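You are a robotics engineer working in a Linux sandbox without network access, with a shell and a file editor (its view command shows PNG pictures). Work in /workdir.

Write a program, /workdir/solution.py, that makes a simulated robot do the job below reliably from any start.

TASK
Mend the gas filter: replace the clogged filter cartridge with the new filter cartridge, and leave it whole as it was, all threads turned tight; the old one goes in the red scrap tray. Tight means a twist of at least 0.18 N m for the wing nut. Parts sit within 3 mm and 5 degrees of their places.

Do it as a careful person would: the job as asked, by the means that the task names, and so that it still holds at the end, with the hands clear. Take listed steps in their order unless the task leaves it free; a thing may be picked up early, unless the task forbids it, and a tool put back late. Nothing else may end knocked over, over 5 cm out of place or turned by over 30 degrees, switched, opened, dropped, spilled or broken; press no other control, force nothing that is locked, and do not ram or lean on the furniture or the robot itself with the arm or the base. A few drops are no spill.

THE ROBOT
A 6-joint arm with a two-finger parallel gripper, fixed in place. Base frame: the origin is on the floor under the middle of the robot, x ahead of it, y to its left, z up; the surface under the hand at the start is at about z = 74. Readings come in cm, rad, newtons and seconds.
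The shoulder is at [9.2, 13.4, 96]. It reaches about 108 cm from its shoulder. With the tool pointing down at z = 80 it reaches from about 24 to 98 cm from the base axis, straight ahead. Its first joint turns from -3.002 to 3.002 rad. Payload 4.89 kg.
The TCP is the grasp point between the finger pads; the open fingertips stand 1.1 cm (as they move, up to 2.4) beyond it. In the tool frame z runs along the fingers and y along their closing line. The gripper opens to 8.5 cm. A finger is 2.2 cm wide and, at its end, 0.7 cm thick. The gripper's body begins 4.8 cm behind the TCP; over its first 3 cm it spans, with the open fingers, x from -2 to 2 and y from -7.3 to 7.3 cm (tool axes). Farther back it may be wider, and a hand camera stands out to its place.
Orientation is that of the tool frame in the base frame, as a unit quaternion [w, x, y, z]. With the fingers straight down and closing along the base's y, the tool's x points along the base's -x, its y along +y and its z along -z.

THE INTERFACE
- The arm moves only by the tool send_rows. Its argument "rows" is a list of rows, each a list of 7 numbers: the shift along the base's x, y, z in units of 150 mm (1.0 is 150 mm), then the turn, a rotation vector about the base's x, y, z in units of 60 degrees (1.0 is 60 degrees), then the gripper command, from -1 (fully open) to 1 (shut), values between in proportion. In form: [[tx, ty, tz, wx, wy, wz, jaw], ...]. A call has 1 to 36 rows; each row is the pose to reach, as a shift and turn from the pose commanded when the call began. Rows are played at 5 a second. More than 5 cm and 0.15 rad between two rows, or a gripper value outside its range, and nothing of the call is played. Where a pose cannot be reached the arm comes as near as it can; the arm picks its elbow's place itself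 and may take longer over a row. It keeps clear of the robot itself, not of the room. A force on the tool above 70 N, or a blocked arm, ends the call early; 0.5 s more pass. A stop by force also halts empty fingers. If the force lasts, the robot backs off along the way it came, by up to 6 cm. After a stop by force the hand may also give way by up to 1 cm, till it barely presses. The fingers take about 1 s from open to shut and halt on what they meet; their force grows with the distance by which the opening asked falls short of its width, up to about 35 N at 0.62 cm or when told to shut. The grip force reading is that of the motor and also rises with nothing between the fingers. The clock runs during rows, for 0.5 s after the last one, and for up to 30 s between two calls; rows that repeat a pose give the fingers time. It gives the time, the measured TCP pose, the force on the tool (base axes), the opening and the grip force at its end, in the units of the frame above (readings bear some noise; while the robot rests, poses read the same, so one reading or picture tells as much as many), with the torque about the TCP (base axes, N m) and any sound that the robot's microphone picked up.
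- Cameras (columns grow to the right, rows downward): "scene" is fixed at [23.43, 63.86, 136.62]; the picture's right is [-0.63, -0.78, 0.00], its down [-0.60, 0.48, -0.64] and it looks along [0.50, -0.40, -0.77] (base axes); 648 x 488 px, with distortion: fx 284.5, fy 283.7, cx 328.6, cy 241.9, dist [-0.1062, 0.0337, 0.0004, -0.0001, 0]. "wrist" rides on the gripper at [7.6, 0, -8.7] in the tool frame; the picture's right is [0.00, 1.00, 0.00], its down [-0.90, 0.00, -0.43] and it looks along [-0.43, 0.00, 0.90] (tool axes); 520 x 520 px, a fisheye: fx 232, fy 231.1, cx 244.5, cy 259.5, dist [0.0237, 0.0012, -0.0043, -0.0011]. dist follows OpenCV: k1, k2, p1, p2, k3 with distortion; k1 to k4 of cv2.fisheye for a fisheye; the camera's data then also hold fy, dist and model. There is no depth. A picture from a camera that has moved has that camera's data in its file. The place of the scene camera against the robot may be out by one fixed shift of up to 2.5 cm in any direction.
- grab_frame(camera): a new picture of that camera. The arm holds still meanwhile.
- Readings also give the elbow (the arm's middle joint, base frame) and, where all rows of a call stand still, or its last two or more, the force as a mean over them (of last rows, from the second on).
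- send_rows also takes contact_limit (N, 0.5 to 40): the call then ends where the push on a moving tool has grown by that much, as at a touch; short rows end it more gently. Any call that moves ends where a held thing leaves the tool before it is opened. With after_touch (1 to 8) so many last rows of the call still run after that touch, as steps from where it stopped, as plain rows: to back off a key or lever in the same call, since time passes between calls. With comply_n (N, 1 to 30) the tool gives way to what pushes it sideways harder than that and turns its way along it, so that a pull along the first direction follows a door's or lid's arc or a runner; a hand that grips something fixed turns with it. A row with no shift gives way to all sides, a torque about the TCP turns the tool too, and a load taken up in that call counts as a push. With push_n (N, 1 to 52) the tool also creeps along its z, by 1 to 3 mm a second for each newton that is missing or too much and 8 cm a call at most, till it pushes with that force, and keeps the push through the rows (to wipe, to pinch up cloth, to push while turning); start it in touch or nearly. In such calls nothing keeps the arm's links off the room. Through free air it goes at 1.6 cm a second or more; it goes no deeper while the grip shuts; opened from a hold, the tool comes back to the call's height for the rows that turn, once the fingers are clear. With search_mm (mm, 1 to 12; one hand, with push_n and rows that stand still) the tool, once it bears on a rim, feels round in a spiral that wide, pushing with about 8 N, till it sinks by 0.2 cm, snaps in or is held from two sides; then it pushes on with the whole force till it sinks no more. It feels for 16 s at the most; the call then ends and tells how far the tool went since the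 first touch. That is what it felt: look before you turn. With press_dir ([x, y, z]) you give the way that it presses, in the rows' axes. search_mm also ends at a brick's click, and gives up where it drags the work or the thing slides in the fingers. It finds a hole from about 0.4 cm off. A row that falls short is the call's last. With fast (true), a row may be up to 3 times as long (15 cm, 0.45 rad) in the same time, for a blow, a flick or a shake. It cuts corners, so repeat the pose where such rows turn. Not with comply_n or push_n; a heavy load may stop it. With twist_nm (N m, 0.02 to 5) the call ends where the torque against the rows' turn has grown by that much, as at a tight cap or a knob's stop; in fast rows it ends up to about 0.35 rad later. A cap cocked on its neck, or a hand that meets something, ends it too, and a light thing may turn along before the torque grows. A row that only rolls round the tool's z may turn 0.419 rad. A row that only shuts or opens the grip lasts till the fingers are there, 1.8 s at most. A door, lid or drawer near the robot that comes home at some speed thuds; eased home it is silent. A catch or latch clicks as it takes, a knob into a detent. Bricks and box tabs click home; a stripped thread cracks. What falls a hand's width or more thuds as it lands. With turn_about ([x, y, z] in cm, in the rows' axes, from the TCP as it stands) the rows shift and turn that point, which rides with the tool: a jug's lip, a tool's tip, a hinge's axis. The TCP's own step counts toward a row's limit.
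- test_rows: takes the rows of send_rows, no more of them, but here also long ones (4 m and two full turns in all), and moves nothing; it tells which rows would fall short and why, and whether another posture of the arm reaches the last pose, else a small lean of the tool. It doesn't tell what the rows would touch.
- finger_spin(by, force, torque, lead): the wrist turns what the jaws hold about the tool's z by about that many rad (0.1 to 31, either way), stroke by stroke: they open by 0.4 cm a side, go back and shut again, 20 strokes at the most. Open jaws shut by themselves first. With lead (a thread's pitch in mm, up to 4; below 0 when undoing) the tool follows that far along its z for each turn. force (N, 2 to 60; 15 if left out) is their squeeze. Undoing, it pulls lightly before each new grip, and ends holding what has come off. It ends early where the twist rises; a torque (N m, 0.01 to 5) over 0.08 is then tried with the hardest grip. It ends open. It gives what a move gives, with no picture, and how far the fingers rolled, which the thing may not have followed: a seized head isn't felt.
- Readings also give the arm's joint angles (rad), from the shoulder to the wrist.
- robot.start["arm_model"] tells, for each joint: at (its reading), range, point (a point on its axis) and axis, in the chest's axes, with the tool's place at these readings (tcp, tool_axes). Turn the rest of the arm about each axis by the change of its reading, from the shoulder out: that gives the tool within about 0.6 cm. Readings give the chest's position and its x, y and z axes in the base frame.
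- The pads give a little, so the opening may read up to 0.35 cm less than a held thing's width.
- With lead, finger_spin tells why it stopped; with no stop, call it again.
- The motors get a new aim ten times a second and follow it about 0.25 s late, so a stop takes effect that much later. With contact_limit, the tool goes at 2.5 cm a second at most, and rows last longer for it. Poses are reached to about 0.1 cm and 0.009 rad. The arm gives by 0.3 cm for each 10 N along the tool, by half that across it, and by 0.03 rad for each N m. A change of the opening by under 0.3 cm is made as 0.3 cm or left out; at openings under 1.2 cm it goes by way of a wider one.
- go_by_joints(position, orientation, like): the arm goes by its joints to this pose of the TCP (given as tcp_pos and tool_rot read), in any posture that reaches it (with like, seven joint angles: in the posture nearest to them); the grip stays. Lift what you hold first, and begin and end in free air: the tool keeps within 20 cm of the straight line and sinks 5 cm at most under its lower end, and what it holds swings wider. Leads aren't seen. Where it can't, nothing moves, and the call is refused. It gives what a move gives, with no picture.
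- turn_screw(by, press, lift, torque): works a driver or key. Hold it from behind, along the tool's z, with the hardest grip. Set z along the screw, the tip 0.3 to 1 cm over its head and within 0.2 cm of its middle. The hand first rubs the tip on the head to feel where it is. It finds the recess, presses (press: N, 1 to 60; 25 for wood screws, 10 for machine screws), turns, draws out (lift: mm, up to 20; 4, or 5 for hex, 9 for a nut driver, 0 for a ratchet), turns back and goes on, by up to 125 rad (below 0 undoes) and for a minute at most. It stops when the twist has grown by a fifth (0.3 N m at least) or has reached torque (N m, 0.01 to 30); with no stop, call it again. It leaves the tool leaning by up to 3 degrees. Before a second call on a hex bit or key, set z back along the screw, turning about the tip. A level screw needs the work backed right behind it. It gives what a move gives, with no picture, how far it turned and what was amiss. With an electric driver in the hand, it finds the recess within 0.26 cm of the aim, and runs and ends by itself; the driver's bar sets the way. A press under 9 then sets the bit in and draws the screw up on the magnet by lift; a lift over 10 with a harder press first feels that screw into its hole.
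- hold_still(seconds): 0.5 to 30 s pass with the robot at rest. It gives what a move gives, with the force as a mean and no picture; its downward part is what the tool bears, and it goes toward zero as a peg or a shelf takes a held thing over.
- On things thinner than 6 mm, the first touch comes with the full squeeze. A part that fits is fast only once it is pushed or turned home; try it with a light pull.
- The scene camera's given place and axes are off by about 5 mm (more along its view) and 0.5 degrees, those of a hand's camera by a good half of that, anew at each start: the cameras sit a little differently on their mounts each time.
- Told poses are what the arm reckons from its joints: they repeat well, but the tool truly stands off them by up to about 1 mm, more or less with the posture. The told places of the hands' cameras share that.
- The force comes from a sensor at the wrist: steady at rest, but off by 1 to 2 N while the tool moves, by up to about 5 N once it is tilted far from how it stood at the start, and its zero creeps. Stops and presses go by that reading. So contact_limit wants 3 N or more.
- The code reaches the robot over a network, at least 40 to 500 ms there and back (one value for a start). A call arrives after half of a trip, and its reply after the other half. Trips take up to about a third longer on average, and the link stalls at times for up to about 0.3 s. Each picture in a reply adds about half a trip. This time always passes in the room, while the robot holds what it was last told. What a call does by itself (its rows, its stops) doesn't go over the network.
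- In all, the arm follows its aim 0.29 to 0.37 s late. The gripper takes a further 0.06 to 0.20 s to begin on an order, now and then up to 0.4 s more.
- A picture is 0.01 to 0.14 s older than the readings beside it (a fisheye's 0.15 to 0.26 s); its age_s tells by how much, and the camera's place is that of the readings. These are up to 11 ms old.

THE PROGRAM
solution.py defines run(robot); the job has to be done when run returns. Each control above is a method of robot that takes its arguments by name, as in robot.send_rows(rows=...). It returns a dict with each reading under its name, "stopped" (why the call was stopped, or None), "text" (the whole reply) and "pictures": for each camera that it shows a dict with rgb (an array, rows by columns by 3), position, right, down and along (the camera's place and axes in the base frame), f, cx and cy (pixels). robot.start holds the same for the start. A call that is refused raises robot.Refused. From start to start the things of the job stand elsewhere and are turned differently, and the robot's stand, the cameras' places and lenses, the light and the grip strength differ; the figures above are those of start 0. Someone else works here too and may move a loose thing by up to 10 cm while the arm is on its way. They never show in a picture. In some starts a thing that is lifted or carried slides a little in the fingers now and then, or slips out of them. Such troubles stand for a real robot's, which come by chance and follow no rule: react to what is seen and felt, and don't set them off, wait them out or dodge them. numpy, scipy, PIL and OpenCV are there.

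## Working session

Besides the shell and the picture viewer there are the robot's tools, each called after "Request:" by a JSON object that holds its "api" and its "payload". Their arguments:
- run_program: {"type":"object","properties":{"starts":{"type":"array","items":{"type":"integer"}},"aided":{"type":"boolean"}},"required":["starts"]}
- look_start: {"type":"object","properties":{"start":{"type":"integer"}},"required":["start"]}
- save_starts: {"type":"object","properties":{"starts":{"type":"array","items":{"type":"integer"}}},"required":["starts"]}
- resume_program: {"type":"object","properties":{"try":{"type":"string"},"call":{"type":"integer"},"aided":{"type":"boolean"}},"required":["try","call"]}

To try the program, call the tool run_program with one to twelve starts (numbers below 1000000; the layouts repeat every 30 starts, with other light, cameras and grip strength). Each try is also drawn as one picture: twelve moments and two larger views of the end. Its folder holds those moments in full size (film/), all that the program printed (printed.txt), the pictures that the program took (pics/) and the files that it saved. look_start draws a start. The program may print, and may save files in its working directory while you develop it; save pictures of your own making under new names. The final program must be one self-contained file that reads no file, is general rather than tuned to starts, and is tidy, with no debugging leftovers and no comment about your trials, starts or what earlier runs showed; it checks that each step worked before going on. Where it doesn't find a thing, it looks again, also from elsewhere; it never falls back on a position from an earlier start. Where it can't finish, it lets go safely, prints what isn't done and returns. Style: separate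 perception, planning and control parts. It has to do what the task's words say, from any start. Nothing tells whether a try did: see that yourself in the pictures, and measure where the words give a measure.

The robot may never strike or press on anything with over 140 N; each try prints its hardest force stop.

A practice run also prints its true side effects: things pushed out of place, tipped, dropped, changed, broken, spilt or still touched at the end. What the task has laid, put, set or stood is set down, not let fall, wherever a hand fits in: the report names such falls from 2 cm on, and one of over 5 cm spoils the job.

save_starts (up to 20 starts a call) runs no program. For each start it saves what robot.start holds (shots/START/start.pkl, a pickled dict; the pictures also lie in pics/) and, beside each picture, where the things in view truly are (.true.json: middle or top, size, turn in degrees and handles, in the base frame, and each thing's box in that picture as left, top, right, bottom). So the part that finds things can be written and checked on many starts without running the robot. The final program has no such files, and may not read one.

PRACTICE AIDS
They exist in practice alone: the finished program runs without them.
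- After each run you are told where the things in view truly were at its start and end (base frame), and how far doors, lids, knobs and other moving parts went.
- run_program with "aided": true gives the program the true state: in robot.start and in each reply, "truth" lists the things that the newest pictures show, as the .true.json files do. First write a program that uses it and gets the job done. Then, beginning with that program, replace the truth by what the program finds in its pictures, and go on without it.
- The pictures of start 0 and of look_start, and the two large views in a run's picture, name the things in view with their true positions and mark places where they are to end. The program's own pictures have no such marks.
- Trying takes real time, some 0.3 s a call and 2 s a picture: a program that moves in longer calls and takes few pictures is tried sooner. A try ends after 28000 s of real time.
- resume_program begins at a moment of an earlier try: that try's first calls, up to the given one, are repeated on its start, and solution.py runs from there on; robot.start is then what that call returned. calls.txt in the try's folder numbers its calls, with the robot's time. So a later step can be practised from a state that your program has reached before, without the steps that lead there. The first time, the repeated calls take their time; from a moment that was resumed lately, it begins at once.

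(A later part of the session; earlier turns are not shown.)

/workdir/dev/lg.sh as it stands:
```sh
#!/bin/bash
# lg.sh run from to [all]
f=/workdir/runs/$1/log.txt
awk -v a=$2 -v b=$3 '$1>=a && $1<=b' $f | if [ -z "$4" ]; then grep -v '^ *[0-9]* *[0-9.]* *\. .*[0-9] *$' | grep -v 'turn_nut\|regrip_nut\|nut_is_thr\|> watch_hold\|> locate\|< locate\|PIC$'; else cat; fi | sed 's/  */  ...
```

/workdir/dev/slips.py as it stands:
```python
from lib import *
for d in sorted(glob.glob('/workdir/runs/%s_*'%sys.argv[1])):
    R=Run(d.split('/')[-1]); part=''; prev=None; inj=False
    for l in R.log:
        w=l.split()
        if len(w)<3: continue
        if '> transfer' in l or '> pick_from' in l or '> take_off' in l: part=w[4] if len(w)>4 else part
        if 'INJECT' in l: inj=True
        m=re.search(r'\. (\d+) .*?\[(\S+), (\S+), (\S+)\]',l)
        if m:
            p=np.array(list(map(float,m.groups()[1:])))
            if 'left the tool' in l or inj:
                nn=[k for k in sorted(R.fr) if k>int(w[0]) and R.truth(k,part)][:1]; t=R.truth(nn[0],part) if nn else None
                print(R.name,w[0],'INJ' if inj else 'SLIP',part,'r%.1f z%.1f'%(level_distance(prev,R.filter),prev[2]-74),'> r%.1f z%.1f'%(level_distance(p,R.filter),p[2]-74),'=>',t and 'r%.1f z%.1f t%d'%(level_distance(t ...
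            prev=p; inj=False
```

Request:
{"api": "run_program", "payload": {"starts": [11,13,18,19,20,22,24,26], "aided": true}}

```text
start 11: the program ran to its end; ended at 2242 s after 1153 calls; force stops 0; side effects: yard ear defenders was pushed out of place; picture: runs/020_start11/film.png
truly, at the start (base frame, cm): new filter cartridge middle [90.4, -58.1, 76.2], turned 53.0 degrees; filter bowl middle [60.0, -59.5, 81.3], turned -180.0 degrees; wing nut middle [60.0, -59.5, 85.4], turned -180.0 degrees; scrap top [33.3, -54.5, 74.4], turned 165.0 degrees; red scrap tray middle [33.3, -54.5, 75.5], turned 165.0 degrees
truly, at the end (base frame, cm): new filter cartridge middle [104.7, -42.5, 75.9], turned 37.0 degrees; swarf catcher ring middle [69.1, -42.5, 74.5], turned 163.0 degrees; filter bowl middle [50.5, -44.0, 77.0], turned -179.0 degrees; wing nut middle [60.1, -47.4, 75.1], turned -180.0 degrees; clogged filter cartridge middle [32.9, -52.5, 76.6], turned -161.0 degrees; scrap top [33.1, -52.5, 74.4], turned 154.0 degrees; red scrap tray middle [33.1, -52.5, 75.5], turned 154.0 degrees; filter leaflet middle [55.9, -86.9, 87.3], turned 163.0 degrees; ear defenders middle [11.7, -105.6, 77.6], turned 180.0 degrees
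Stopped: the new filter cartridge cannot be reached. Not done: fit the new cartridge; fit the ring; fit the bowl; fit and tighten the wing nut; check the tray.

start 13: the program ran to its end; ended at 899 s after 427 calls; force stops 0; side effects: gf ring on the floor; yard ear defenders was pushed out of place; picture: runs/020_start13/film.png
truly, at the start (base frame, cm): new filter cartridge middle [59.7, -50.0, 76.2], turned 160.0 degrees; filter bowl middle [60.0, -64.5, 81.3], turned -180.0 degrees; wing nut middle [60.0, -64.5, 85.4], turned -180.0 degrees; scrap top [38.2, -53.3, 74.4], turned -158.0 degrees; red scrap tray middle [38.2, -53.3, 75.5], turned -158.0 degrees
truly, at the end (base frame, cm): new filter cartridge middle [59.7, -50.0, 76.2], turned 160.0 degrees; filter bowl middle [67.6, -44.0, 77.0], turned -180.0 degrees; wing nut middle [51.2, -44.9, 75.1], turned -56.0 degrees; clogged filter cartridge middle [60.0, -64.5, 80.6], turned 6.0 degrees; scrap top [38.2, -53.3, 74.4], turned -158.0 degrees; ear defenders middle [10.3, -102.8, 78.1], turned 174.0 degrees
Stopped: row 1 steps farther than a row can; nothing moved. Not done: take off the ring; put the clogged cartridge in the tray; fit the new cartridge; fit the ring; fit the bowl; fit and tighten the wing nut; check the tray.

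start 18: the program ran to its end; ended at 2369 s after 1157 calls; force stops 0; side effects: yard ear defenders was pushed out of place; yard ear defenders is still touched; picture: runs/020_start18/film.png
truly, at the start (base frame, cm): new filter cartridge middle [67.9, -53.1, 76.2], turned 136.0 degrees; filter bowl middle [60.0, -64.5, 81.3], turned -180.0 degrees; wing nut middle [60.0, -64.5, 85.4], turned -180.0 degrees; scrap top [42.9, -61.2, 74.4], turned -157.0 degrees
truly, at the end (base frame, cm): new filter cartridge middle [60.0, -64.5, 80.6], turned 161.0 degrees; swarf catcher ring middle [46.3, -53.2, 75.4], turned 42.0 degrees; filter bowl middle [63.8, -44.1, 77.0], turned -180.0 degrees; wing nut middle [56.9, -52.6, 75.1], turned -61.0 degrees; clogged filter cartridge middle [42.9, -61.5, 76.6], turned -48.0 degrees; scrap top [42.6, -61.8, 74.4], turned -157.0 degrees; ear defenders middle [31.0, -49.0, 78.1], turned -178.0 degrees; red scrap tray middle [42.6, -61.8, 75.5], turned -157.0 degrees
Stopped: row 1 steps farther than a row can; nothing moved. Not done: fit the ring; fit the bowl; fit and tighten the wing nut; check the tray.

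start 19: the program ran to its end; ended at 1683 s after 738 calls; force stops 0; side effects: none; picture: runs/020_start19/film.png
truly, at the start (base frame, cm): new filter cartridge middle [59.4, 68.5, 76.2], turned -29.0 degrees; filter bowl middle [54.5, 50.0, 81.3], turned -90.0 degrees; wing nut middle [54.5, 50.0, 85.4], turned -90.0 degrees; scrap top [43.0, 26.4, 74.4], turned -78.0 degrees
truly, at the end (base frame, cm): filter bowl middle [54.4, 50.0, 81.3], turned -132.0 degrees; wing nut middle [54.5, 50.0, 85.4], turned -117.0 degrees; clogged filter cartridge middle [43.0, 26.5, 76.6], turned 4.0 degrees; scrap top [43.0, 26.4, 74.4], turned -78.0 degrees; red scrap tray middle [43.0, 26.4, 75.5], turned -78.0 degrees
The filter is mended.

start 20: the program ran to its end; ended at 2012 s after 1019 calls; force stops 0; side effects: gf clogged on the floor; yard ear defenders was pushed out of place; gf clogged was dropped, not set down; picture: runs/020_start20/film.png
truly, at the start (base frame, cm): new filter cartridge middle [59.7, 58.6, 76.2], turned -86.0 degrees; filter bowl middle [59.5, 45.0, 81.3], turned -90.0 degrees; wing nut middle [59.5, 45.0, 85.4], turned -90.0 degrees; scrap top [57.9, 25.1, 74.4], turned -87.0 degrees
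truly, at the end (base frame, cm): new filter cartridge middle [59.7, 58.6, 76.2], turned -86.0 degrees; swarf catcher ring middle [44.0, 35.1, 74.5], turned -97.0 degrees; filter bowl middle [48.4, 55.6, 77.0], turned -90.0 degrees; wing nut middle [47.5, 45.1, 75.1], turned 110.0 degrees; clogged filter cartridge middle [-4.8, 38.7, 2.0], turned 11.0 degrees; scrap top [57.2, 25.8, 74.4], turned -87.0 degrees; ear defenders middle [28.0, 50.1, 78.1], turned 177.0 degrees; red scrap tray middle [57.2, 25.8, 75.5], turned -87.0 degrees
Stopped: the clogged filter cartridge could not be put in its place. Not done: put the clogged cartridge in the tray; fit the new cartridge; fit the ring; fit the bowl; fit and tighten the wing nut; check the tray.

start 22: the program ran to its end; ended at 2015 s after 1036 calls; force stops 0; side effects: none; picture: runs/020_start22/film.png
truly, at the start (base frame, cm): new filter cartridge middle [58.5, 61.5, 76.2], turned 13.0 degrees; filter bowl middle [59.5, 45.0, 81.3], turned -90.0 degrees; wing nut middle [59.5, 45.0, 85.4], turned -90.0 degrees; scrap top [48.9, 23.1, 74.4], turned -93.0 degrees
truly, at the end (base frame, cm): new filter cartridge middle [59.5, 45.0, 80.6], turned 36.0 degrees; swarf catcher ring middle [59.5, 45.0, 83.3], turned 6.0 degrees; filter bowl middle [-15.2, 11.5, 7.2], turned -136.0 degrees; wing nut middle [47.4, 44.9, 75.1], turned -178.0 degrees; clogged filter cartridge middle [49.4, 23.0, 76.6], turned -25.0 degrees; scrap top [48.9, 22.7, 74.4], turned -93.0 degrees
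Stopped: row 1 steps farther than a row can; nothing moved. Not done: fit the bowl; fit and tighten the wing nut; check the tray.

start 24: the program ran to its end; ended at 1455 s after 669 calls; force stops 0; side effects: none; picture: runs/020_start24/film.png
truly, at the start (base frame, cm): new filter cartridge middle [45.9, 56.6, 76.2], turned 54.0 degrees; filter bowl middle [54.5, 50.0, 81.3], turned -90.0 degrees; wing nut middle [54.5, 50.0, 85.4], turned -90.0 degrees; scrap top [56.6, 26.8, 74.4], turned -82.0 degrees; red scrap tray middle [56.6, 26.8, 75.5], turned -82.0 degrees; filter leaflet middle [79.4, 52.0, 87.3], turned -78.0 degrees
truly, at the end (base frame, cm): filter bowl middle [54.5, 50.0, 81.3], turned -114.0 degrees; wing nut middle [54.5, 50.0, 85.4], turned -102.0 degrees; clogged filter cartridge middle [56.5, 26.0, 76.6], turned -104.0 degrees; scrap top [56.6, 26.8, 74.4], turned -82.0 degrees; red scrap tray middle [56.6, 26.8, 75.5], turned -82.0 degrees; filter leaflet middle [79.4, 52.0, 87.3], turned -78.0 degrees
The filter is mended.

start 26: the program ran to its end; ended at 1505 s after 745 calls; force stops 0; side effects: none; picture: runs/020_start26/film.png
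truly, at the start (base frame, cm): new filter cartridge middle [60.8, 74.5, 76.2], turned -170.0 degrees; filter bowl middle [54.5, 50.0, 81.3], turned -90.0 degrees; wing nut middle [54.5, 50.0, 85.4], turned -90.0 degrees; scrap top [53.3, 23.7, 74.4], turned -58.0 degrees; red scrap tray middle [53.3, 23.7, 75.5], turned -58.0 degrees
truly, at the end (base frame, cm): filter bowl middle [54.5, 50.1, 81.3], turned 152.0 degrees; wing nut middle [54.5, 50.0, 85.4], turned -97.0 degrees; clogged filter cartridge middle [53.5, 23.5, 76.6], turned 136.0 degrees; scrap top [53.3, 23.6, 74.4], turned -58.0 degrees; red scrap tray middle [53.3, 23.6, 75.5], turned -58.0 degrees; filter leaflet middle [82.8, 43.8, 87.3], turned -97.0 degrees
The filter is mended.
```

```bash
cd /workdir/dev && python slips.py 020 | cut -c10- | sed 's/ r[0-9.]* z[0-9.]* > / /' | paste - - - - | cut -c1-220; python ev.py 020 40 | sed 's/[0-9]* letgo //g; s/[0-9]* INJ/INJ/g; s/found//g; s/fetch/F/g' | cut -c1-520
```

```text
11 134 INJ ring r4.8 z15.2 => r0.1 z9.3 t0	11 150 INJ ring r4.8 z15.1 => r0.1 z9.3 t0	11 179 INJ clogged r5.1 z19.3 => r8.5 z2.6 t167	11 211 INJ bowl r18.1 z12.0 => r16.9 z3.0 t0
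11 344 INJ new r0.7 z18.2 => r47.8 z1.9 t90	13 111 INJ nut r4.9 z15.3 => r13.1 z0.7 t119	13 221 INJ ring r4.9 z15.2 => r0.1 z9.3 t0	13 235 INJ ring r0.0 z15.1 => r0.1 z9.3 t0
13 252 SLIP ring r8.4 z15.0 => r183.1 z-72.4 t90	18 104 INJ nut r7.3 z15.3 => r5.6 z0.7 t119	18 188 INJ ring r5.0 z15.2 => r19.1 z0.5 t180	18 233 INJ clogged r7.5 z19.5 => r16.5 z2.6 t180
18 310 INJ new r0.0 z19.5 => r13.8 z2.2 t180	18 361 INJ ring r0.0 z15.2 => r17.8 z1.4 t90	19 106 INJ nut r7.5 z15.2 => r23.2 z0.7 t119	19 190 INJ ring r6.8 z15.2 => r14.0 z0.5 t180
19 245 INJ ring r15.6 z4.1 => r15.6 z0.5 t180	19 292 INJ clogged r7.2 z19.4 => r13.1 z2.2 t180	19 388 INJ ring r0.1 z15.1 => r15.4 z0.5 t0	19 420 INJ ring r8.8 z15.3 => r10.8 z0.5 t0
19 473 INJ bowl r0.0 z20.2 => r44.3 z3.0 t0	19 582 INJ nut r3.9 z15.2 => r15.4 z0.9 t90	20 106 INJ nut r7.2 z15.3 => r10.2 z1.1 t0	20 165 INJ ring r4.6 z15.2 => r9.6 z0.5 t0
20 197 INJ ring r14.0 z9.7 => r10.4 z0.5 t0	20 236 INJ clogged r7.3 z19.4 => r36.1 z1.9 t90	22 117 INJ nut r4.9 z15.3 => r1.8 z11.4 t0	22 160 SLIP nut r12.3 z6.9 => r11.2 z0.7 t119
22 238 INJ ring r12.2 z15.3 => r19.0 z0.5 t180	22 266 INJ ring r16.0 z10.2 => r19.9 z0.5 t180	22 305 INJ clogged r12.1 z19.5 => r16.0 z1.9 t90	22 394 INJ new r2.4 z19.4 => r10.0 z1.9 t90
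22 495 INJ ring r0.1 z15.2 => r13.9 z0.5 t180	22 525 SLIP ring r14.0 z4.8 => r14.0 z0.5 t180	22 551 INJ ring r2.3 z15.1 => r7.2 z0.5 t0	22 578 SLIP ring r7.1 z4.6 => r7.1 z0.5 t0
22 666 SLIP bowl r13.4 z20.3 => r11.8 z3.0 t0	22 721 INJ bowl r0.0 z20.3 => r81.9 z-66.8 t90	24 106 INJ nut r6.4 z15.2 => r1.4 z11.4 t0	24 175 INJ ring r0.0 z12.4 => r0.1 z9.3 t0
24 191 INJ ring r4.8 z15.2 => r0.1 z9.3 t0	24 205 SLIP ring r0.0 z15.2 => r0.1 z9.3 t0	24 254 INJ new r3.7 z19.5 => r8.4 z1.9 t90	24 358 INJ ring r2.5 z15.1 => r12.3 z0.5 t180
24 390 INJ ring r2.4 z15.2 => r14.7 z0.5 t180	24 440 INJ bowl r2.3 z20.2 => r18.3 z2.9 t180	24 545 INJ nut r12.5 z7.6 => r12.5 z1.1 t0	26 106 INJ nut r7.2 z15.3 => r1.5 z11.4 t0
26 177 SLIP ring r15.2 z13.7 => r13.3 z0.5 t0	26 201 INJ ring r13.4 z4.1 => r13.4 z0.5 t0	26 240 INJ clogged r4.8 z19.4 => r10.6 z1.8 t90	26 272 INJ bowl r12.1 z11.9 => r26.2 z2.7 t90
26 402 INJ new r0.3 z19.5 => r10.5 z1.9 t90	26 434 INJ ring r11.1 z9.8 => r15.4 z0.5 t180	26 558 INJ ring r6.5 z15.2 => r10.5 z0.5 t180	26 588 SLIP ring r10.5 z9.7 => r11.6 z0.5 t180
11 : INJ ring onpost INJ ring onpost INJ clogged [t0/167 r9 z2.6] INJ bowl [t0/0 r17 z3.0] [t166/0 r18 z3.0] F [t90/0 r18 z3.0] F [t0/0 r18 z3.0] INJ new [t102/90 r48 z1.9] F [t50/90 r48 z1.9] F [t79/90 r48 z1.9] F [t76/90 r48 z1.9] F [t0/90 r48 z1.9] [t76/90 r48 z1.9] F [t41/90 r48 z1.9] F [t0/90 r48 z1.9] | ['1153', '2241.8'] Stopped: the new filte
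13 : INJ nut [t116/119 r13 z0.7] F [t117/119 r28 z0.7] F [t0/0 r22 z1.1] INJ ring onpost INJ ring onpost F 252 SLIP ring/park [t43/None r-1 z-1.0] F [t72/None r-1 z-1.0] F 423 REFUSED row 1 steps farther than a row can; nothing moved 423 > give_up (JobError,PartLost,Refused) 425 REFUSED row 1 steps farther than a row can; nothing moved | ['425', '898.3'] Stopped: row 1 steps f
18 : INJ nut [t113/119 r6 z0.7] F [t6/0 r13 z1.1] INJ ring [t0/180 r19 z0.5] INJ clogged [t0/None r-1 z-1.0] F [t0/None r-1 z-1.0] INJ new [t0/None r-1 z-1.0] INJ ring [t96/90 r18 z1.4] F [t101/None r-1 z-1.0] F 517 stand_on=F [t83/90 r18 z1.4] F [t88/90 r18 z1.4] F [t91/None r-1 z-1.0] F [t100/90 r18 z1.4] F [t83/90 r18 z1.4] F [t84/90 r18 z1.4] | ['1155', '2368.6'] Stopped: row 1 steps f
19 : INJ nut [t120/119 r23 z0.7] F [t0/0 r12 z1.1] INJ ring [t0/180 r14 z0.5] F [t0/None r-1 z-1.0] INJ ring [t0/180 r16 z0.5] 265 descend_round=F INJ clogged [t0/180 r13 z2.2] F [t0/180 r20 z2.2] INJ ring [t0/0 r15 z0.5] INJ ring [t0/0 r11 z0.5] 457 feel INJ bowl [t0/0 r44 z3.0] INJ nut [t91/90 r15 z0.9] F [t0/0 r12 z1.1] | ['738', '1682.1'] The filter is mended.
20 : INJ nut [t0/0 r10 z1.1] INJ ring [t0/0 r10 z0.5] INJ ring [t0/0 r10 z0.5] INJ clogged [t48/90 r36 z1.9] F [t110/None r-1 z-1.0] F [t98/None r-1 z-1.0] F [t99/90 r36 z1.9] F [t57/None r-1 z-1.0] F [t109/90 r36 z1.9] F [t98/None r-1 z-1.0] F [t68/90 r36 z1.9] F [t0/None r-1 z-1.0] [t109/90 r36 z1.9] F 547 stand_on=F | ['1019', '2012.2'] Stopped: the clogged f
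22 : INJ nut onpost F [t0/0 r12 z1.1] 160 SLIP nut/park [t120/119 r11 z0.7] F [t0/0 r12 z1.1] INJ ring 238 SLIP ring/park [t0/180 r19 z0.5] INJ ring [t0/180 r20 z0.5] INJ clogged [t88/None r-1 z-1.0] F [t85/None r-1 z-1.0] F [t0/None r-1 z-1.0] INJ new [t96/90 r10 z1.9] F [t94/90 r28 z1.9] F [t0/None r-1 z-1.0] INJ ring [t0/180 r14 z0.5] 525 SLIP ring/post [t0/180 r14 z0.5] INJ ring | ['1034', '2015.0'] Stopped: row 1 steps f
24 : INJ nut onpost F [t0/0 r13 z1.1] INJ ring onpost INJ ring onpost 205 SLIP ring/park onpost INJ new [t87/90 r8 z1.9] F [t90/90 r22 z1.8] F 311 stand_on=F [t0/0 r20 z2.2] INJ ring [t0/180 r12 z0.5] INJ ring [t0/180 r15 z0.5] INJ bowl [t0/180 r18 z2.9] F [t90/90 r20 z2.7] F [t0/0 r16 z3.0] INJ nut [t0/0 r13 z1.1] | ['669', '1454.5'] The filter is mended.
26 : INJ nut onpost F [t0/0 r12 z1.1] 177 SLIP ring/park [t0/0 r13 z0.5] INJ ring [t0/0 r13 z0.5] INJ clogged [t90/90 r11 z1.8] INJ bowl [t89/90 r26 z2.7] F [t0/0 r14 z3.0] [t92/0 r16 z3.0] F [t0/0 r16 z3.0] INJ new [t87/90 r11 z1.9] INJ ring [t0/180 r15 z0.5] F [t0/None r-1 z-1.0] [t91/180 r15 z0.5] F [t0/180 r15 z0.5] INJ ring [t0/180 r10 z0.5] 588 SLIP ring/post [t0/180 r12 z0.5] | ['745', '1505.0'] The filter is mended.
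```

```bash
cd /workdir; dev/lg.sh 020_start13 420 423 a | tail -8 | cut -c1-170;  dev/lg.sh 020_start22 1031 1034 a | tail -6; echo; f() { dev/lg.sh $1 $2 $3 | grep '< examine\|fit_sil\|< search\|> fetch\|STOP\|> recover\|hole_c' | sed 's/(V[0-9V,]*) [a-z]* ->//; s/STOP.*//' | cut -c1-125 | head -$4; }; f 020_start11 211 300 22; echo; f 020_start26 300 360 8
```

```text
 423 895.5 . 1 [18.41 -95.46 83.22] y-119 F [-0.55 0.39 0.12] T 0.06 w 3.4 g 0.0 
 423 895.5 REFUSED row 1 steps farther than a row can; nothing moved
 423 895.5 ! release Refused row 1 steps farther than a row can; nothing moved
 423 895.5 ! let_go Refused row 1 steps farther than a row can; nothing moved
 423 895.5 ! transfer Refused row 1 steps farther than a row can; nothing moved
 423 895.5 > give_up (JobError,PartLost,Refused)
 423 895.5 > let_go
 423 895.5 > release
1032 2013.1 > release
1033 2014.1 . 1 [25.03 12.49 114.1] y-59 F [0.42 0.21 1.07] T -0.07 w 8.53 g 0.0 
1034 2015.0 . 1 [25.03 12.49 114.1] y-59 F [0.44 0.24 1.04] T -0.07 w 8.53 g 0.1 
1034 2015.0 REFUSED row 1 steps farther than a row can; nothing moved
1034 2015.0 ! release Refused row 1 steps farther than a row can; nothing moved
1034 2015.0 ! let_go Refused row 1 steps farther than a row can; nothing moved

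 214 417.6 > recover bowl
 226 443.4 = fit_silhouette  (Pl([50.13 -45.47 74.00] w6),0.99)
 226 443.4 < examine (Pl([50.13 -45.47 74.00] w6),1.80)
 226 443.4 < search Pl([50.13 -45.47 74.00] w6)
 228 448.7 = hole_contrast V228 -> 0.90
 242 472.5 . 12 contact [50.48 -43.97 78.51] y-46 F [0.3 -0.1 1.3] T -0.02 w 5.38 g 22.0 
 245 477.2 > recover clogged
 263 516.1 = fit_silhouette  (Pl([52.57 -54.33 78.73] w32 t166 h-48),0.98)
 263 516.1 < examine (Pl([52.57 -54.33 78.73] w32 t166 h-48),1.78)
 263 516.1 < search Pl([52.57 -54.33 78.73] w32 t166 h-48)
 263 516.1 > fetch clogged Pl([52.57 -54.33 78.73] w32 t166 h-48)
 266 529.8 . 10 contact [52.96 -54.81 76.21] y-58 F [-0.3 0.2 1.0] T -0.03 w 5.23 g 0.0 
 273 547.5 . 12 contact [60.11 -30.2 76.73] y-55 F [-1.1 -0.3 1.7] T 0.15 w 3.74 g 19.7 
 276 552.2 > recover clogged
 288 577.6 = fit_silhouette  (Pl([60.78 -30.61 75.90] w-150 t90 h120),0.88)
 288 577.6 < examine (Pl([60.78 -30.61 75.90] w-150 t90 h120),1.60)
 288 577.6 < search Pl([60.78 -30.61 75.90] w-150 t90 h120)
 288 577.6 > fetch clogged Pl([60.78 -30.61 75.90] w-150 t90 h120)
 291 588.9 . 10 contact [59.52 -28.36 76.28] y-58 F [0.1 -1.0 1.2] T 0.03 w 5.03 g 0.0 
 298 604.8 . 12 contact [60.11 -37.41 77.15] y-55 F [0.6 1.7 4.4] T 0.07 w 3.63 g 22.2 

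 302 602.2 > recover bowl
 314 626.7 = fit_silhouette  (Pl([60.35 37.20 74.00] w17),0.98)
 314 626.7 < examine (Pl([60.35 37.20 74.00] w17),1.79)
 314 626.7 < search Pl([60.35 37.20 74.00] w17)
 316 631.8 = hole_contrast V316 -> 0.81
 330 656.4 . 12 contact [61.98 36.44 78.58] y5 F [-0.2 -1.0 1.0] T 0.01 w 5.39 g 37.6 
 333 661.8 > recover clogged
 345 687.1 = fit_silhouette  (Pl([46.35 45.17 75.98] w43 t92 h-47),0.94)
```

```bash
cd /workdir; dev/lg.sh 020_start13 412 421 a | grep -v PIC | cut -c1-200;  dev/lg.sh 020_start22 1022 1032 a | grep -v PIC | cut -c1-200; grep -h -o 'STOP.*' runs/020_*/log.txt | sed 's/row [0-9]*/row N/; s/[0-9.]* N/x N/' | cut -c1-110 | sort | uniq -c | sort -rn
```

```text
 412 871.3 . 8 [82.17 -48.33 92.28] y-190 F [-1.1 0.2 -0.1] T 0.04 w 8.51 g 0.0 
 414 876.1 . 18 [77.14 -48.15 92.24] y-75 F [-0.22 0.03 -0.06] T 0.04 w 8.51 g 0.0 
 416 880.8 . 18 [78.99 -52.77 92.29] y39 F [-1.08 0.56 0.47] T 0.05 w 8.51 g 0.0 
 417 880.8 = likely_spots (V413,V415,V417) ring -> ()
 417 880.8 < search Pl([14.06 -94.94 81.59] w-171 t72 h102)
 417 880.8 < find Pl([14.06 -94.94 81.59] w-171 t72 h102)
 417 880.8 > fetch ring Pl([14.06 -94.94 81.59] w-171 t72 h102)
 418 889.0 . 30 [18.41 -95.47 84.0] y-119 F [-0.47 0.24 -0.01] T 0.04 w 4.21 g 0.1 
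 419 890.6 . 7 contact [18.42 -95.45 83.2] y-119 F [-0.7 0.4 0.0] T 0.06 w 4.21 g 0.0 STOP stopped in row 5: the force on the tool changed by as much as was asked; the co
 420 892.6 . 3 [18.41 -95.46 83.22] y-119 F [-0.54 0.37 0.09] T 0.06 w 1.77 g 0.0 
 421 892.6 ! fetch PartLost 
 421 892.6 ! recover PartLost 
 421 892.6 > let_go
 421 892.6 > release
1022 2001.3 . 18 [48.98 15.02 114.15] y-135 F [-1.27 -1.24 0.13] T -0.01 w 8.53 g 0.1 
1023 2001.3 = likely_spots (V1019,V1021,V1023) bowl -> ([89.00 -7.25 74.00],[85.00 17.15 74.00])
1024 2004.0 . 8 [28.99 14.46 114.14] y-136 F [-1.32 -0.6 -0.17] T -0.01 w 8.53 g 0.1 
1026 2008.5 . 18 [25.15 11.92 114.1] y-28 F [0.9 0.4 1.6] T -0.07 w 8.53 g 0.0 
1028 2009.7 . 18 [25.17 11.95 114.1] y-28 F [0.5 0.1 1.5] T -0.06 w 8.53 g 0.1 
1029 2009.7 = likely_spots (V1025,V1027,V1029) bowl -> ()
1030 2010.9 . 9 [26.1 11.24 114.13] y-29 F [0.7 0.6 2.0] T -0.1 w 8.53 g 0.1 
1032 2013.1 . 18 [25.1 12.5 114.09] y-59 F [1.0 0.3 0.6] T -0.11 w 8.53 g 0.1 STOP stopped in row 8: the arm was blocked (arm near the robot's body); the commanded pose i
1032 2013.1 REFUSED row 1 steps farther than a row can; nothing moved
1032 2013.1 ! search Refused row 1 steps farther than a row can; nothing moved
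1032 2013.1 ! find Refused row 1 steps farther than a row can; nothing moved
1032 2013.1 ! recover Refused row 1 steps farther than a row can; nothing moved
1032 2013.1 ! transfer Refused row 1 steps farther than a row can; nothing moved
1032 2013.1 > give_up (JobError,PartLost,Refused)
1032 2013.1 > let_go
1032 2013.1 > release
    130 STOP stopped in rowx N: the force on the tool changed by as much as was asked; the commanded pose now lies on 
      8 STOP stopped in rowx N: the held thing left the tool; the commanded pose is now the measured one
      3 STOP stopped in rowx N: the torque grew by the amount asked; the commanded pose is now the measured one
      1 STOP stopped in rowx N: the held thing left the tool; the commanded pose is now the measured one heard: thud
      1 STOP stopped in rowx N: the arm was blocked (arm near the robot's body); the commanded pose is now the measure
      1 STOP stopped in rowx N: it sank and bears again, or is held from two sides; the commanded pose is now the meas
```

```bash
cd /workdir; dev/lg.sh 020_start22 725 1022 a | grep '^ *[0-9]* [0-9.]* \. ' | awk '{print $1,$4,$5,$6,$7,$8}' | tr '\n' ';' | cut -c1-2400; echo; head -c 600 runs/020_start22/calls.txt; grep -i -c 'short' runs/020_start22/calls.txt; grep -i 'short' runs/020_start22/calls.txt | head -3 | cut -c1-400
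```

```text
725 18 [58.66 47.9 90.15] y-74;727 18 [57.2 43.07 90.15] y40;729 18 [62.23 43.7 90.2] y155;731 4 [62.43 43.68 93.89] y155;733 18 [57.45 43.04 93.99] y40;735 18 [58.99 47.88 93.95] y-74;737 3 [58.99 47.87 93.95] y-74;739 18 [57.49 43.06 93.95] y40;741 18 [62.5 43.66 93.98] y155;743 8 [42.69 44.86 93.92] y168;745 18 [37.95 43.14 93.96] y54;747 18 [38.35 48.09 93.97] y-61;749 10 [53.82 67.17 93.94] y-62;751 18 [53.49 62.13 94.0] y53;753 18 [58.23 63.87 93.94] y168;755 14 [57.65 23.7 93.99] y142;757 18 [52.6 24.12 93.97] y27;759 18 [55.14 28.45 93.96] y-87;761 6 [50.98 30.06 82.94] y-83;763 18 [48.76 25.57 82.97] y31;765 18 [53.75 25.43 82.95] y146;767 5 [50.7 16.07 82.95] y138;769 18 [45.74 16.93 82.98] y23;771 18 [48.55 21.13 82.96] y-92;773 15 [77.4 51.85 93.99] y-52;775 14 [76.81 47.83 93.98] y34;777 18 [76.74 51.06 93.97] y149;779 8 [72.51 32.0 93.97] y138;781 18 [72.04 28.84 93.98] y24;783 18 [74.82 32.97 93.98] y-91;785 14 [34.41 28.88 93.93] y-73;787 18 [33.05 24.03 93.94] y42;789 18 [37.99 24.78 93.98] y157;791 14 [38.33 65.01 93.93] y180;793 18 [34.1 62.28 93.95] y66;795 18 [33.3 67.31 93.95] y-49;797 21 [69.56 13.37 93.96] y-105;799 18 [65.88 10.03 93.94] y9;801 18 [70.49 8.05 93.95] y124;803 9 [52.96 15.38 82.98] y136;805 18 [48.03 16.35 83.0] y21;807 18 [50.98 20.51 82.97] y-93;809 7 [46.03 10.96 93.93] y-103;811 18 [42.39 7.41 93.94] y11;813 18 [47.11 5.6 93.97] y126;815 11 [23.16 -12.14 94.92] y87;817 18 [25.97 -10.62 90.98] y-28;819 18 [25.69 -7.39 94.97] y-143;821 11 [25.59 -7.44 94.86] y-142;822 7 contact [25.63 -7.46 92.4];823 10 contact [25.61 -7.46 91.4];824 3 [25.61 -7.46 91.4] y-142;826 1 [25.61 -7.46 91.4] y-142;827 1 [25.61 -7.46 91.4] y-142;828 3 [25.61 -7.46 91.4] y-142;829 10 [43.67 -4.26 99.17] y-186;831 18 [38.75 -5.41 99.25] y-70;833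 18 [41.88 -9.41 99.2] y51;835 3 [41.88 -9.41 99.21] y51;837 18 [38.73 -5.45 99.21] y-71;839 18 [43.67 -4.25 99.23] y-186;841 8 [42.36 16.57 99.22] y-147;843 18 [39.25 12.58 99.24] y-33;845 18 [44.15 11.39 99.25] y89;847 10 [62.27 27.58 88.17] y100;849 18 [57.26 27.89 88.25] y-21;851 18 [59.66 32.31 88.18] y-137;853 11 [60.87 5.25 99.26] y-167;855 18 [56.61 2.66 99.24] y-51;857 18 [60.8 -0.22 99.25] y69;859 9 [58.28 20.56 88.2] y94;861 18 [53.22 21.3 88.22] y-27;863 18 [55.97 25.54 88.21] y-142;865 15 [66.23 -14.9 99.2] y-188;867 18 [61.31 -15.84 99.23] y-71;869 18 [64.24 -19.94 99.28] y49;871 14 [62.29

1 0.9 s send_rows
2 4.1 s send_rows
3 4.2 s grab_frame
4 7.0 s send_rows
5 7.1 s grab_frame
6 11.7 s send_rows
7 11.7 s grab_frame
8 15.2 s send_rows
9 15.3 s grab_frame
10 17.8 s send_rows
11 17.8 s grab_frame
12 25.4 s send_rows
13 25.5 s grab_frame
14 27.1 s send_rows
15 27.2 s grab_frame
16 31.6 s send_rows
17 31.7 s grab_frame
18 33.3 s send_rows
19 33.4 s grab_frame
20 37.8 s send_rows
21 37.9 s grab_frame
22 39.5 s send_rows
23 39.5 s grab_frame
24 42.7 s send_rows
25 45.8 s send_rows
26 47.9 s send_rows
27 48.0 s grab_frame
28 50.4 s send_rows
29 52.1 s send_rows
30 53.2 s send_rows
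310
```

```bash
cd /workdir && cat build.sh && wc -l src/*.py && cat src/p0_head.py src/p3_ctrl.py
```

```text
#!/bin/bash
# build.sh [dev]: assemble solution.py
cd /workdir; python - "$@" <<'P'
import glob,sys
t='\n\n\n'.join(open(f).read().strip('\n') for f in sorted(glob.glob('src/p*.py')))+'\n'
for a in sys.argv[1:]: t+=open('dev/'+a+'.py').read()
open('solution.py','w').write(t); compile(t,'s','exec'); print(len(t.split('\n')),'lines')
P
  250 src/p0_head.py
  569 src/p1_perc.py
  389 src/p2_plan.py
  114 src/p3_ctrl.py
  629 src/p4_job.py
 1951 total
"""Replace the clogged cartridge of the gas filter with the new one.

The filter is a stack on a centre post: cartridge, swarf catcher ring, bowl, wing nut.
The stack is taken down, the old cartridge is set in the scrap tray, and the stack is
built up again round the new one. A part that leaves the fingers is looked for, stood
upright if it has fallen over, and taken again.

Units are cm, rad, N and N m, in the base frame unless said otherwise.
"""
from contextlib import suppress
from dataclasses import dataclass, replace
from functools import cached_property
from itertools import product

import cv2
import numpy as np
from scipy.optimize import least_squares
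from scipy.spatial.transform import Rotation

# ======================================================================================
# The things of the job
# ======================================================================================

UP = np.array([0.0, 0.0, 1.0])
BENCH, GREY, BRASS, RED = range(4)      # colour classes

BENCH_Z = 74.0
STUD_TOP = 11.2                         # heights are above the bench
VALVE_RADIUS = 7.7
VALVE_BLOCKS = ((0.0, 12.4, 8.0, 0.6),  # plate, body, coil, pipe: middle, length, width, height
                (0.0, 6.4, 6.4, 4.7), (5.4, 4.4, 3.2, 4.0), (-4.6, 2.8, 1.4, 3.1))
TRAY_SIZE, TRAY_FLOOR = (14.0, 11.0, 3.0), 0.4
LEAFLET_SIZE = (42.0, 19.3, 26.5)
THREAD_PITCH = 0.125
WING_OUTLINE = ((0.8, 0.3), (1.45, 0.6), (2.0, 1.1), (2.2, 1.6), (2.1, 2.05), (1.7, 2.2), (1.15, 1.85), (0.8, 1.2))
WING_SPAN, WING_HEIGHT = 4.4, 2.2
FLAT_ANGLE = np.pi / 8                  # between the nut's wings and a flat of its hub
FINGER_WIDTH = 2.2
STANDING_TILT = 0.55                    # a part set down with less tilt settles upright


@dataclass(frozen=True)
class Part:
    """A round part; heights are above its own underside."""
    name: str
    radius: float
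    height: float
    bore: float         # radius of the hole in its top
    seat: float         # height of its underside above the bench, when in the filter
    width: float        # between the finger pads
    tips: float         # height of the fingertips when it is gripped
    top: tuple          # colour classes of its top and of its flank
    flank: tuple
    arcs: tuple         # edges that show well: (radius, height, "near" or "far" half)
    wings: tuple = ()

    @cached_property
    def pieces(self):
        """The corners of the convex pieces that it is made of."""
        body = cylinder(np.zeros(3), self.radius, self.height)
        wings = [np.array([(side * r, y, z) for r, z in self.wings for y in (-0.18, 0.18)])
                 for side in (1, -1) if self.wings]
        if self.height > self.radius or wings:
            return [body, *wings]
        walls = np.stack([body, cylinder(np.zeros(3), self.bore, self.height)]).reshape(4, -1, 3)
        return [np.roll(walls, -k, 1)[:, :3].reshape(-1, 3) for k in range(0, walls.shape[1], 2)]

    @cached_property
    def corners(self):
        return np.concatenate(self.pieces)

    @cached_property
    def middle(self):
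        return self.corners[:, 2].max() / 2 * UP

    @cached_property
    def extent(self):
        """The radius of a ball round its middle that holds it."""
        return float(np.linalg.norm(self.corners - self.middle, axis=1).max())


NUT = Part("wing nut", 0.88, 1.1, 0.42, 10.32, 1.66, 0.2, (GREY, BRASS), (),
           ((0.81, 1.14, "far"), (0.87, 0.02, "near"), (0.37, 1.21, "far"), (0.37, 1.16, "near")), WING_OUTLINE)
BOWL = Part("filter bowl", 2.7, 5.9, 0.47, 4.42, 5.4, 2.6, (BRASS,), (GREY, BRASS),
            ((2.65, 5.72, "far"), (2.63, 5.82, "near"), (2.72, 0.07, "near"),
             (0.39, 5.96, "near"), (0.4, 5.68, "far")))
RING = Part("swarf catcher ring", 1.5, 1.0, 0.75, 8.8, 3.0, 0.15, (GREY,), (GREY,),
            ((1.45, 1.03, "far"), (1.5, 0.12, "near"), (0.69, 0.95, "near"), (0.68, 0.93, "far")))
NEW_CARTRIDGE = Part("new filter cartridge", 1.9, 4.4, 0.75, 4.4, 3.75, 1.5, (GREY,), (BRASS,),
                     ((1.86, 4.45, "far"), (1.89, 4.24, "near"), (1.88, 0.07, "near"),
                      (0.71, 4.43, "near"), (0.68, 4.2, "far")))
OLD_CARTRIDGE = replace(NEW_CARTRIDGE, name="clogged filter cartridge", flank=(GREY, BRASS))


@dataclass(frozen=True)
class Placement:
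    """Where a part is: the middle of its underside, and its axes; a nut's wings lie along the first."""
    foot: np.ndarray
    axes: np.ndarray

    @classmethod
    def upright(cls, foot, wings=0.0):
        return cls(foot, Rotation.from_rotvec(wings * UP).as_matrix())

    @property
    def axis(self):
        return self.axes[:, 2]

    @property
    def wings(self):
        return direction(self.axes[:, 0])

    @property
    def tilt(self):
        return float(np.arccos(np.clip(self.axis[2], -1, 1)))

    def carry(self, points):
        """Points of the part's own frame, as they lie in this placement."""
        return self.foot + points @ self.axes.T

    def shifted(self, shift):
        return replace(self, foot=self.foot + shift)

    def end_for_end(self, part):
        """The part in the same room, the other way round."""
        return Placement(self.carry(part.height * UP), self.axes * [1.0, -1.0, -1.0])

    def underside(self, part):
        """The point below the part's middle that is level with its lowest corner."""
        return point(self.carry(part.middle), self.carry(part.corners)[:, 2].min())


@dataclass(frozen=True)
class Pose:
    """A pose of the tool: it faces along yaw, camera behind, fingers tipped forward by lean."""
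    pos: np.ndarray
    yaw: float
    lean: float = 0.0

    @cached_property
    def axes(self):
        turn = Rotation.from_euler("ZY", [self.yaw, -self.lean]).as_matrix()
        return turn * [-1.0, 1.0, -1.0]

    def at_height(self, z):
        return replace(self, pos=point(self.pos, z))

    def shifted(self, shift):
        return replace(self, pos=self.pos + shift)

    def towards(self, other, share):
        return Pose(self.pos + share * (other.pos - self.pos),
                    self.yaw + share * (other.yaw - self.yaw),
                    self.lean + share * (other.lean - self.lean))

    def steps_to(self, other, step, turn_step):
        """Evenly spaced poses up to other, at most step and turn_step apart."""
        turn = np.hypot(other.yaw - self.yaw, other.lean - self.lean)
        count = int(np.ceil(max(np.linalg.norm(other.pos - self.pos) / step, turn / turn_step, 1e-3)))
        return [self.towards(other, k / count) for k in range(1, count + 1)]


@dataclass(frozen=True)
class Hold:
    """How a part sits between the finger pads."""
    part: Part
    inside: Placement   # in the tool frame
    lean: float         # the tool's lean at which the part is to be set down

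    @classmethod
    def between(cls, part, place, pose):
        """The hold that a tool at pose has on a part at place."""
        return cls(part, Placement((place.foot - pose.pos) @ pose.axes, pose.axes.T @ place.axes), pose.lean)

    def placement(self, pose):
        return Placement(pose.pos + pose.axes @ self.inside.foot, pose.axes @ self.inside.axes)

    @property
    def stands(self):
        """Whether the part will come to stand upright when it is set down."""
        return self.placement(Pose(UP, 0.0, self.lean)).tilt < STANDING_TILT

    def underside(self, pose):
        return self.placement(pose).underside(self.part)

    def pose_for(self, foot, yaw):
        """The tool's pose that has the part's underside at foot."""
        pose = Pose(foot, yaw, self.lean)
        return pose.shifted(foot - self.underside(pose))

    def sunk(self, distance):
        """The hold after the part has slid down along its axis."""
        return replace(self, inside=self.inside.shifted(-distance * self.inside.axis))


class JobError(Exception):
    """The job cannot go on."""


class NoWay(JobError):
    """The hand cannot get to where it is wanted."""


class PartLost(Exception):
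    """The part is not where it was thought to be."""


def point(xy, z):
    return np.array([xy[0], xy[1], z], float)


def heading(angle):
    """Level unit vectors at these angles."""
    return np.stack([np.cos(angle), np.sin(angle), np.zeros_like(angle, float)], -1)


def direction(vector):
    return float(np.arctan2(vector[1], vector[0]))


def unit(vectors):
    return vectors / np.maximum(np.linalg.norm(vectors, axis=-1, keepdims=True), 1e-9)


def level_distance(a, b):
    return np.linalg.norm(np.asarray(a)[..., :2] - np.asarray(b)[..., :2], axis=-1)


def wrap(angle, period=2 * np.pi):
    return (angle + period / 2) % period - period / 2


def cylinder(foot, radius, height):
    rim = foot + radius * heading(np.linspace(0, 2 * np.pi, 16, endpoint=False))
    return np.concatenate([rim, rim + height * UP])


def block(foot, turn, middle, length, width, height):
    """The corners of a block that stands on the line through foot, its middle this far along it."""
    corners = product((middle - length / 2, middle + length / 2), (-width / 2, width / 2), (0.0, height))
    return Placement.upright(foot, turn).carry(np.array(list(corners)))


def valve_pieces(foot, turn):
    return [block(foot, turn, *sizes) for sizes in VALVE_BLOCKS]


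def fingertip_reach(opening):
    """How far the fingertips stand beyond the TCP; they swing on parallel links."""
    return np.sqrt(5.715 ** 2 - (opening / 2 - 0.45) ** 2) - 3.3
# ======================================================================================
# Control
# ======================================================================================

ROW_SHIFT, ROW_TURN, ROWS_PER_CALL = 15.0, np.radians(60), 36
TOUCH = 4.0     # the push, in N, that counts as a contact


class Arm:
    """Moves the arm and fingers, and keeps track of the pose that was last commanded."""

    def __init__(self, robot):
        self.robot = robot
        self.reading = robot.start
        self.opening = FULL_OPENING
        self.resync()

    # ---- Readings --------------------------------------------------------------------

    @property
    def tool_axes(self):
        return Rotation.from_quat(np.roll(self.reading["tool_rot"], -1)).as_matrix()

    @property
    def measured(self):
        axes, joints = self.tool_axes, self.reading["joint angles"]
        rough = joints[0] - joints[-1]
        yaw = rough + wrap(np.arctan2(-axes[0, 1], axes[1, 1]) - rough)
        return Pose(np.array(self.reading["tcp_pos"], float), float(yaw), float(np.arctan2(-axes[2, 0], -axes[2, 2])))

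    @property
    def upward_force(self):
        return self.reading.get("mean force", self.reading["force"])[2]

    @property
    def twist(self):
        """Torque against tightening."""
        return self.reading["ft_torque"][2]

    @property
    def width(self):
        return self.reading["width"]

    @property
    def gripping(self):
        return self.width > self.opening + 0.3 and self.reading["gripper_force"] > 6

    def resync(self):
        self.pose, self.axes = self.measured, self.tool_axes

    # ---- Moves; each gives why it was stopped, or None -------------------------------

    def send(self, shifts, turns, **options):
        jaw = float(np.clip(1 - 2 * self.opening / FULL_OPENING, -1, 1))
        rows = [[*map(float, shift / ROW_SHIFT), *map(float, turn / ROW_TURN), jaw]
                for shift, turn in zip(shifts, turns)]
        self.reading = self.robot.send_rows(rows=rows, **options)
        return self.reading["stopped"]

    def play(self, poses, **options):
        while poses:
            count = next((k for k, pose in enumerate(poses) if k == ROWS_PER_CALL
                          or abs(pose.yaw - self.pose.yaw) > 2.9), len(poses))
            batch, poses = poses[:count], poses[count:]
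            stopped = self.send([pose.pos - self.pose.pos for pose in batch],
                                [Rotation.from_matrix(pose.axes @ self.axes.T).as_rotvec() for pose in batch],
                                **options)
            if stopped:
                self.resync()
                return stopped
            self.pose, self.axes = batch[-1], batch[-1].axes
        return None

    def move(self, *corners, step=3.0, rest=0, **options):
        """Straight lines through the corners, step cm a row; then rest rows of standing still."""
        poses = [self.pose]
        for corner in corners:
            poses += poses[-1].steps_to(corner, step, 0.125)
        return self.play(poses[1:] + poses[-1:] * rest, **options)

    def roll(self, angle, rise=0.0, step=0.4, **options):
        """Turn about the vertical through the TCP."""
        count = int(np.ceil(max(abs(angle), 1e-3) / step))
        shares = np.arange(1, count + 1)[:, None] / count
        stopped = self.send(shares * rise * UP, shares * angle * UP, **options)
        if stopped:
            self.resync()
        else:
            self.pose = replace(self.pose.shifted(rise * UP), yaw=self.pose.yaw + angle)
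            self.axes = Rotation.from_rotvec(angle * UP).as_matrix() @ self.axes
        return stopped

    def rest(self, rows=3):
        if self.send(np.zeros((rows, 3)), np.zeros((rows, 3))):
            self.resync()

    def set_opening(self, opening, rows=1):
        self.opening = opening
        self.rest(rows)

    def close_on(self, part):
        """Grip firmly; whether the part is then squarely between the pads."""
        self.set_opening(part.width - 1.0, rows=3)
        return self.gripping and abs(self.width - part.width) < 0.4

    def feel_for_hole(self, push):
        """Spiral on a rim until the held part sinks onto the post."""
        self.send(np.zeros((2, 3)), np.zeros((2, 3)), push_n=push, search_mm=5, press_dir=[0.0, 0.0, -1.0])
        self.resync()

    def picture(self, camera):
        return self.robot.grab_frame(camera=camera)["pictures"][camera]
```

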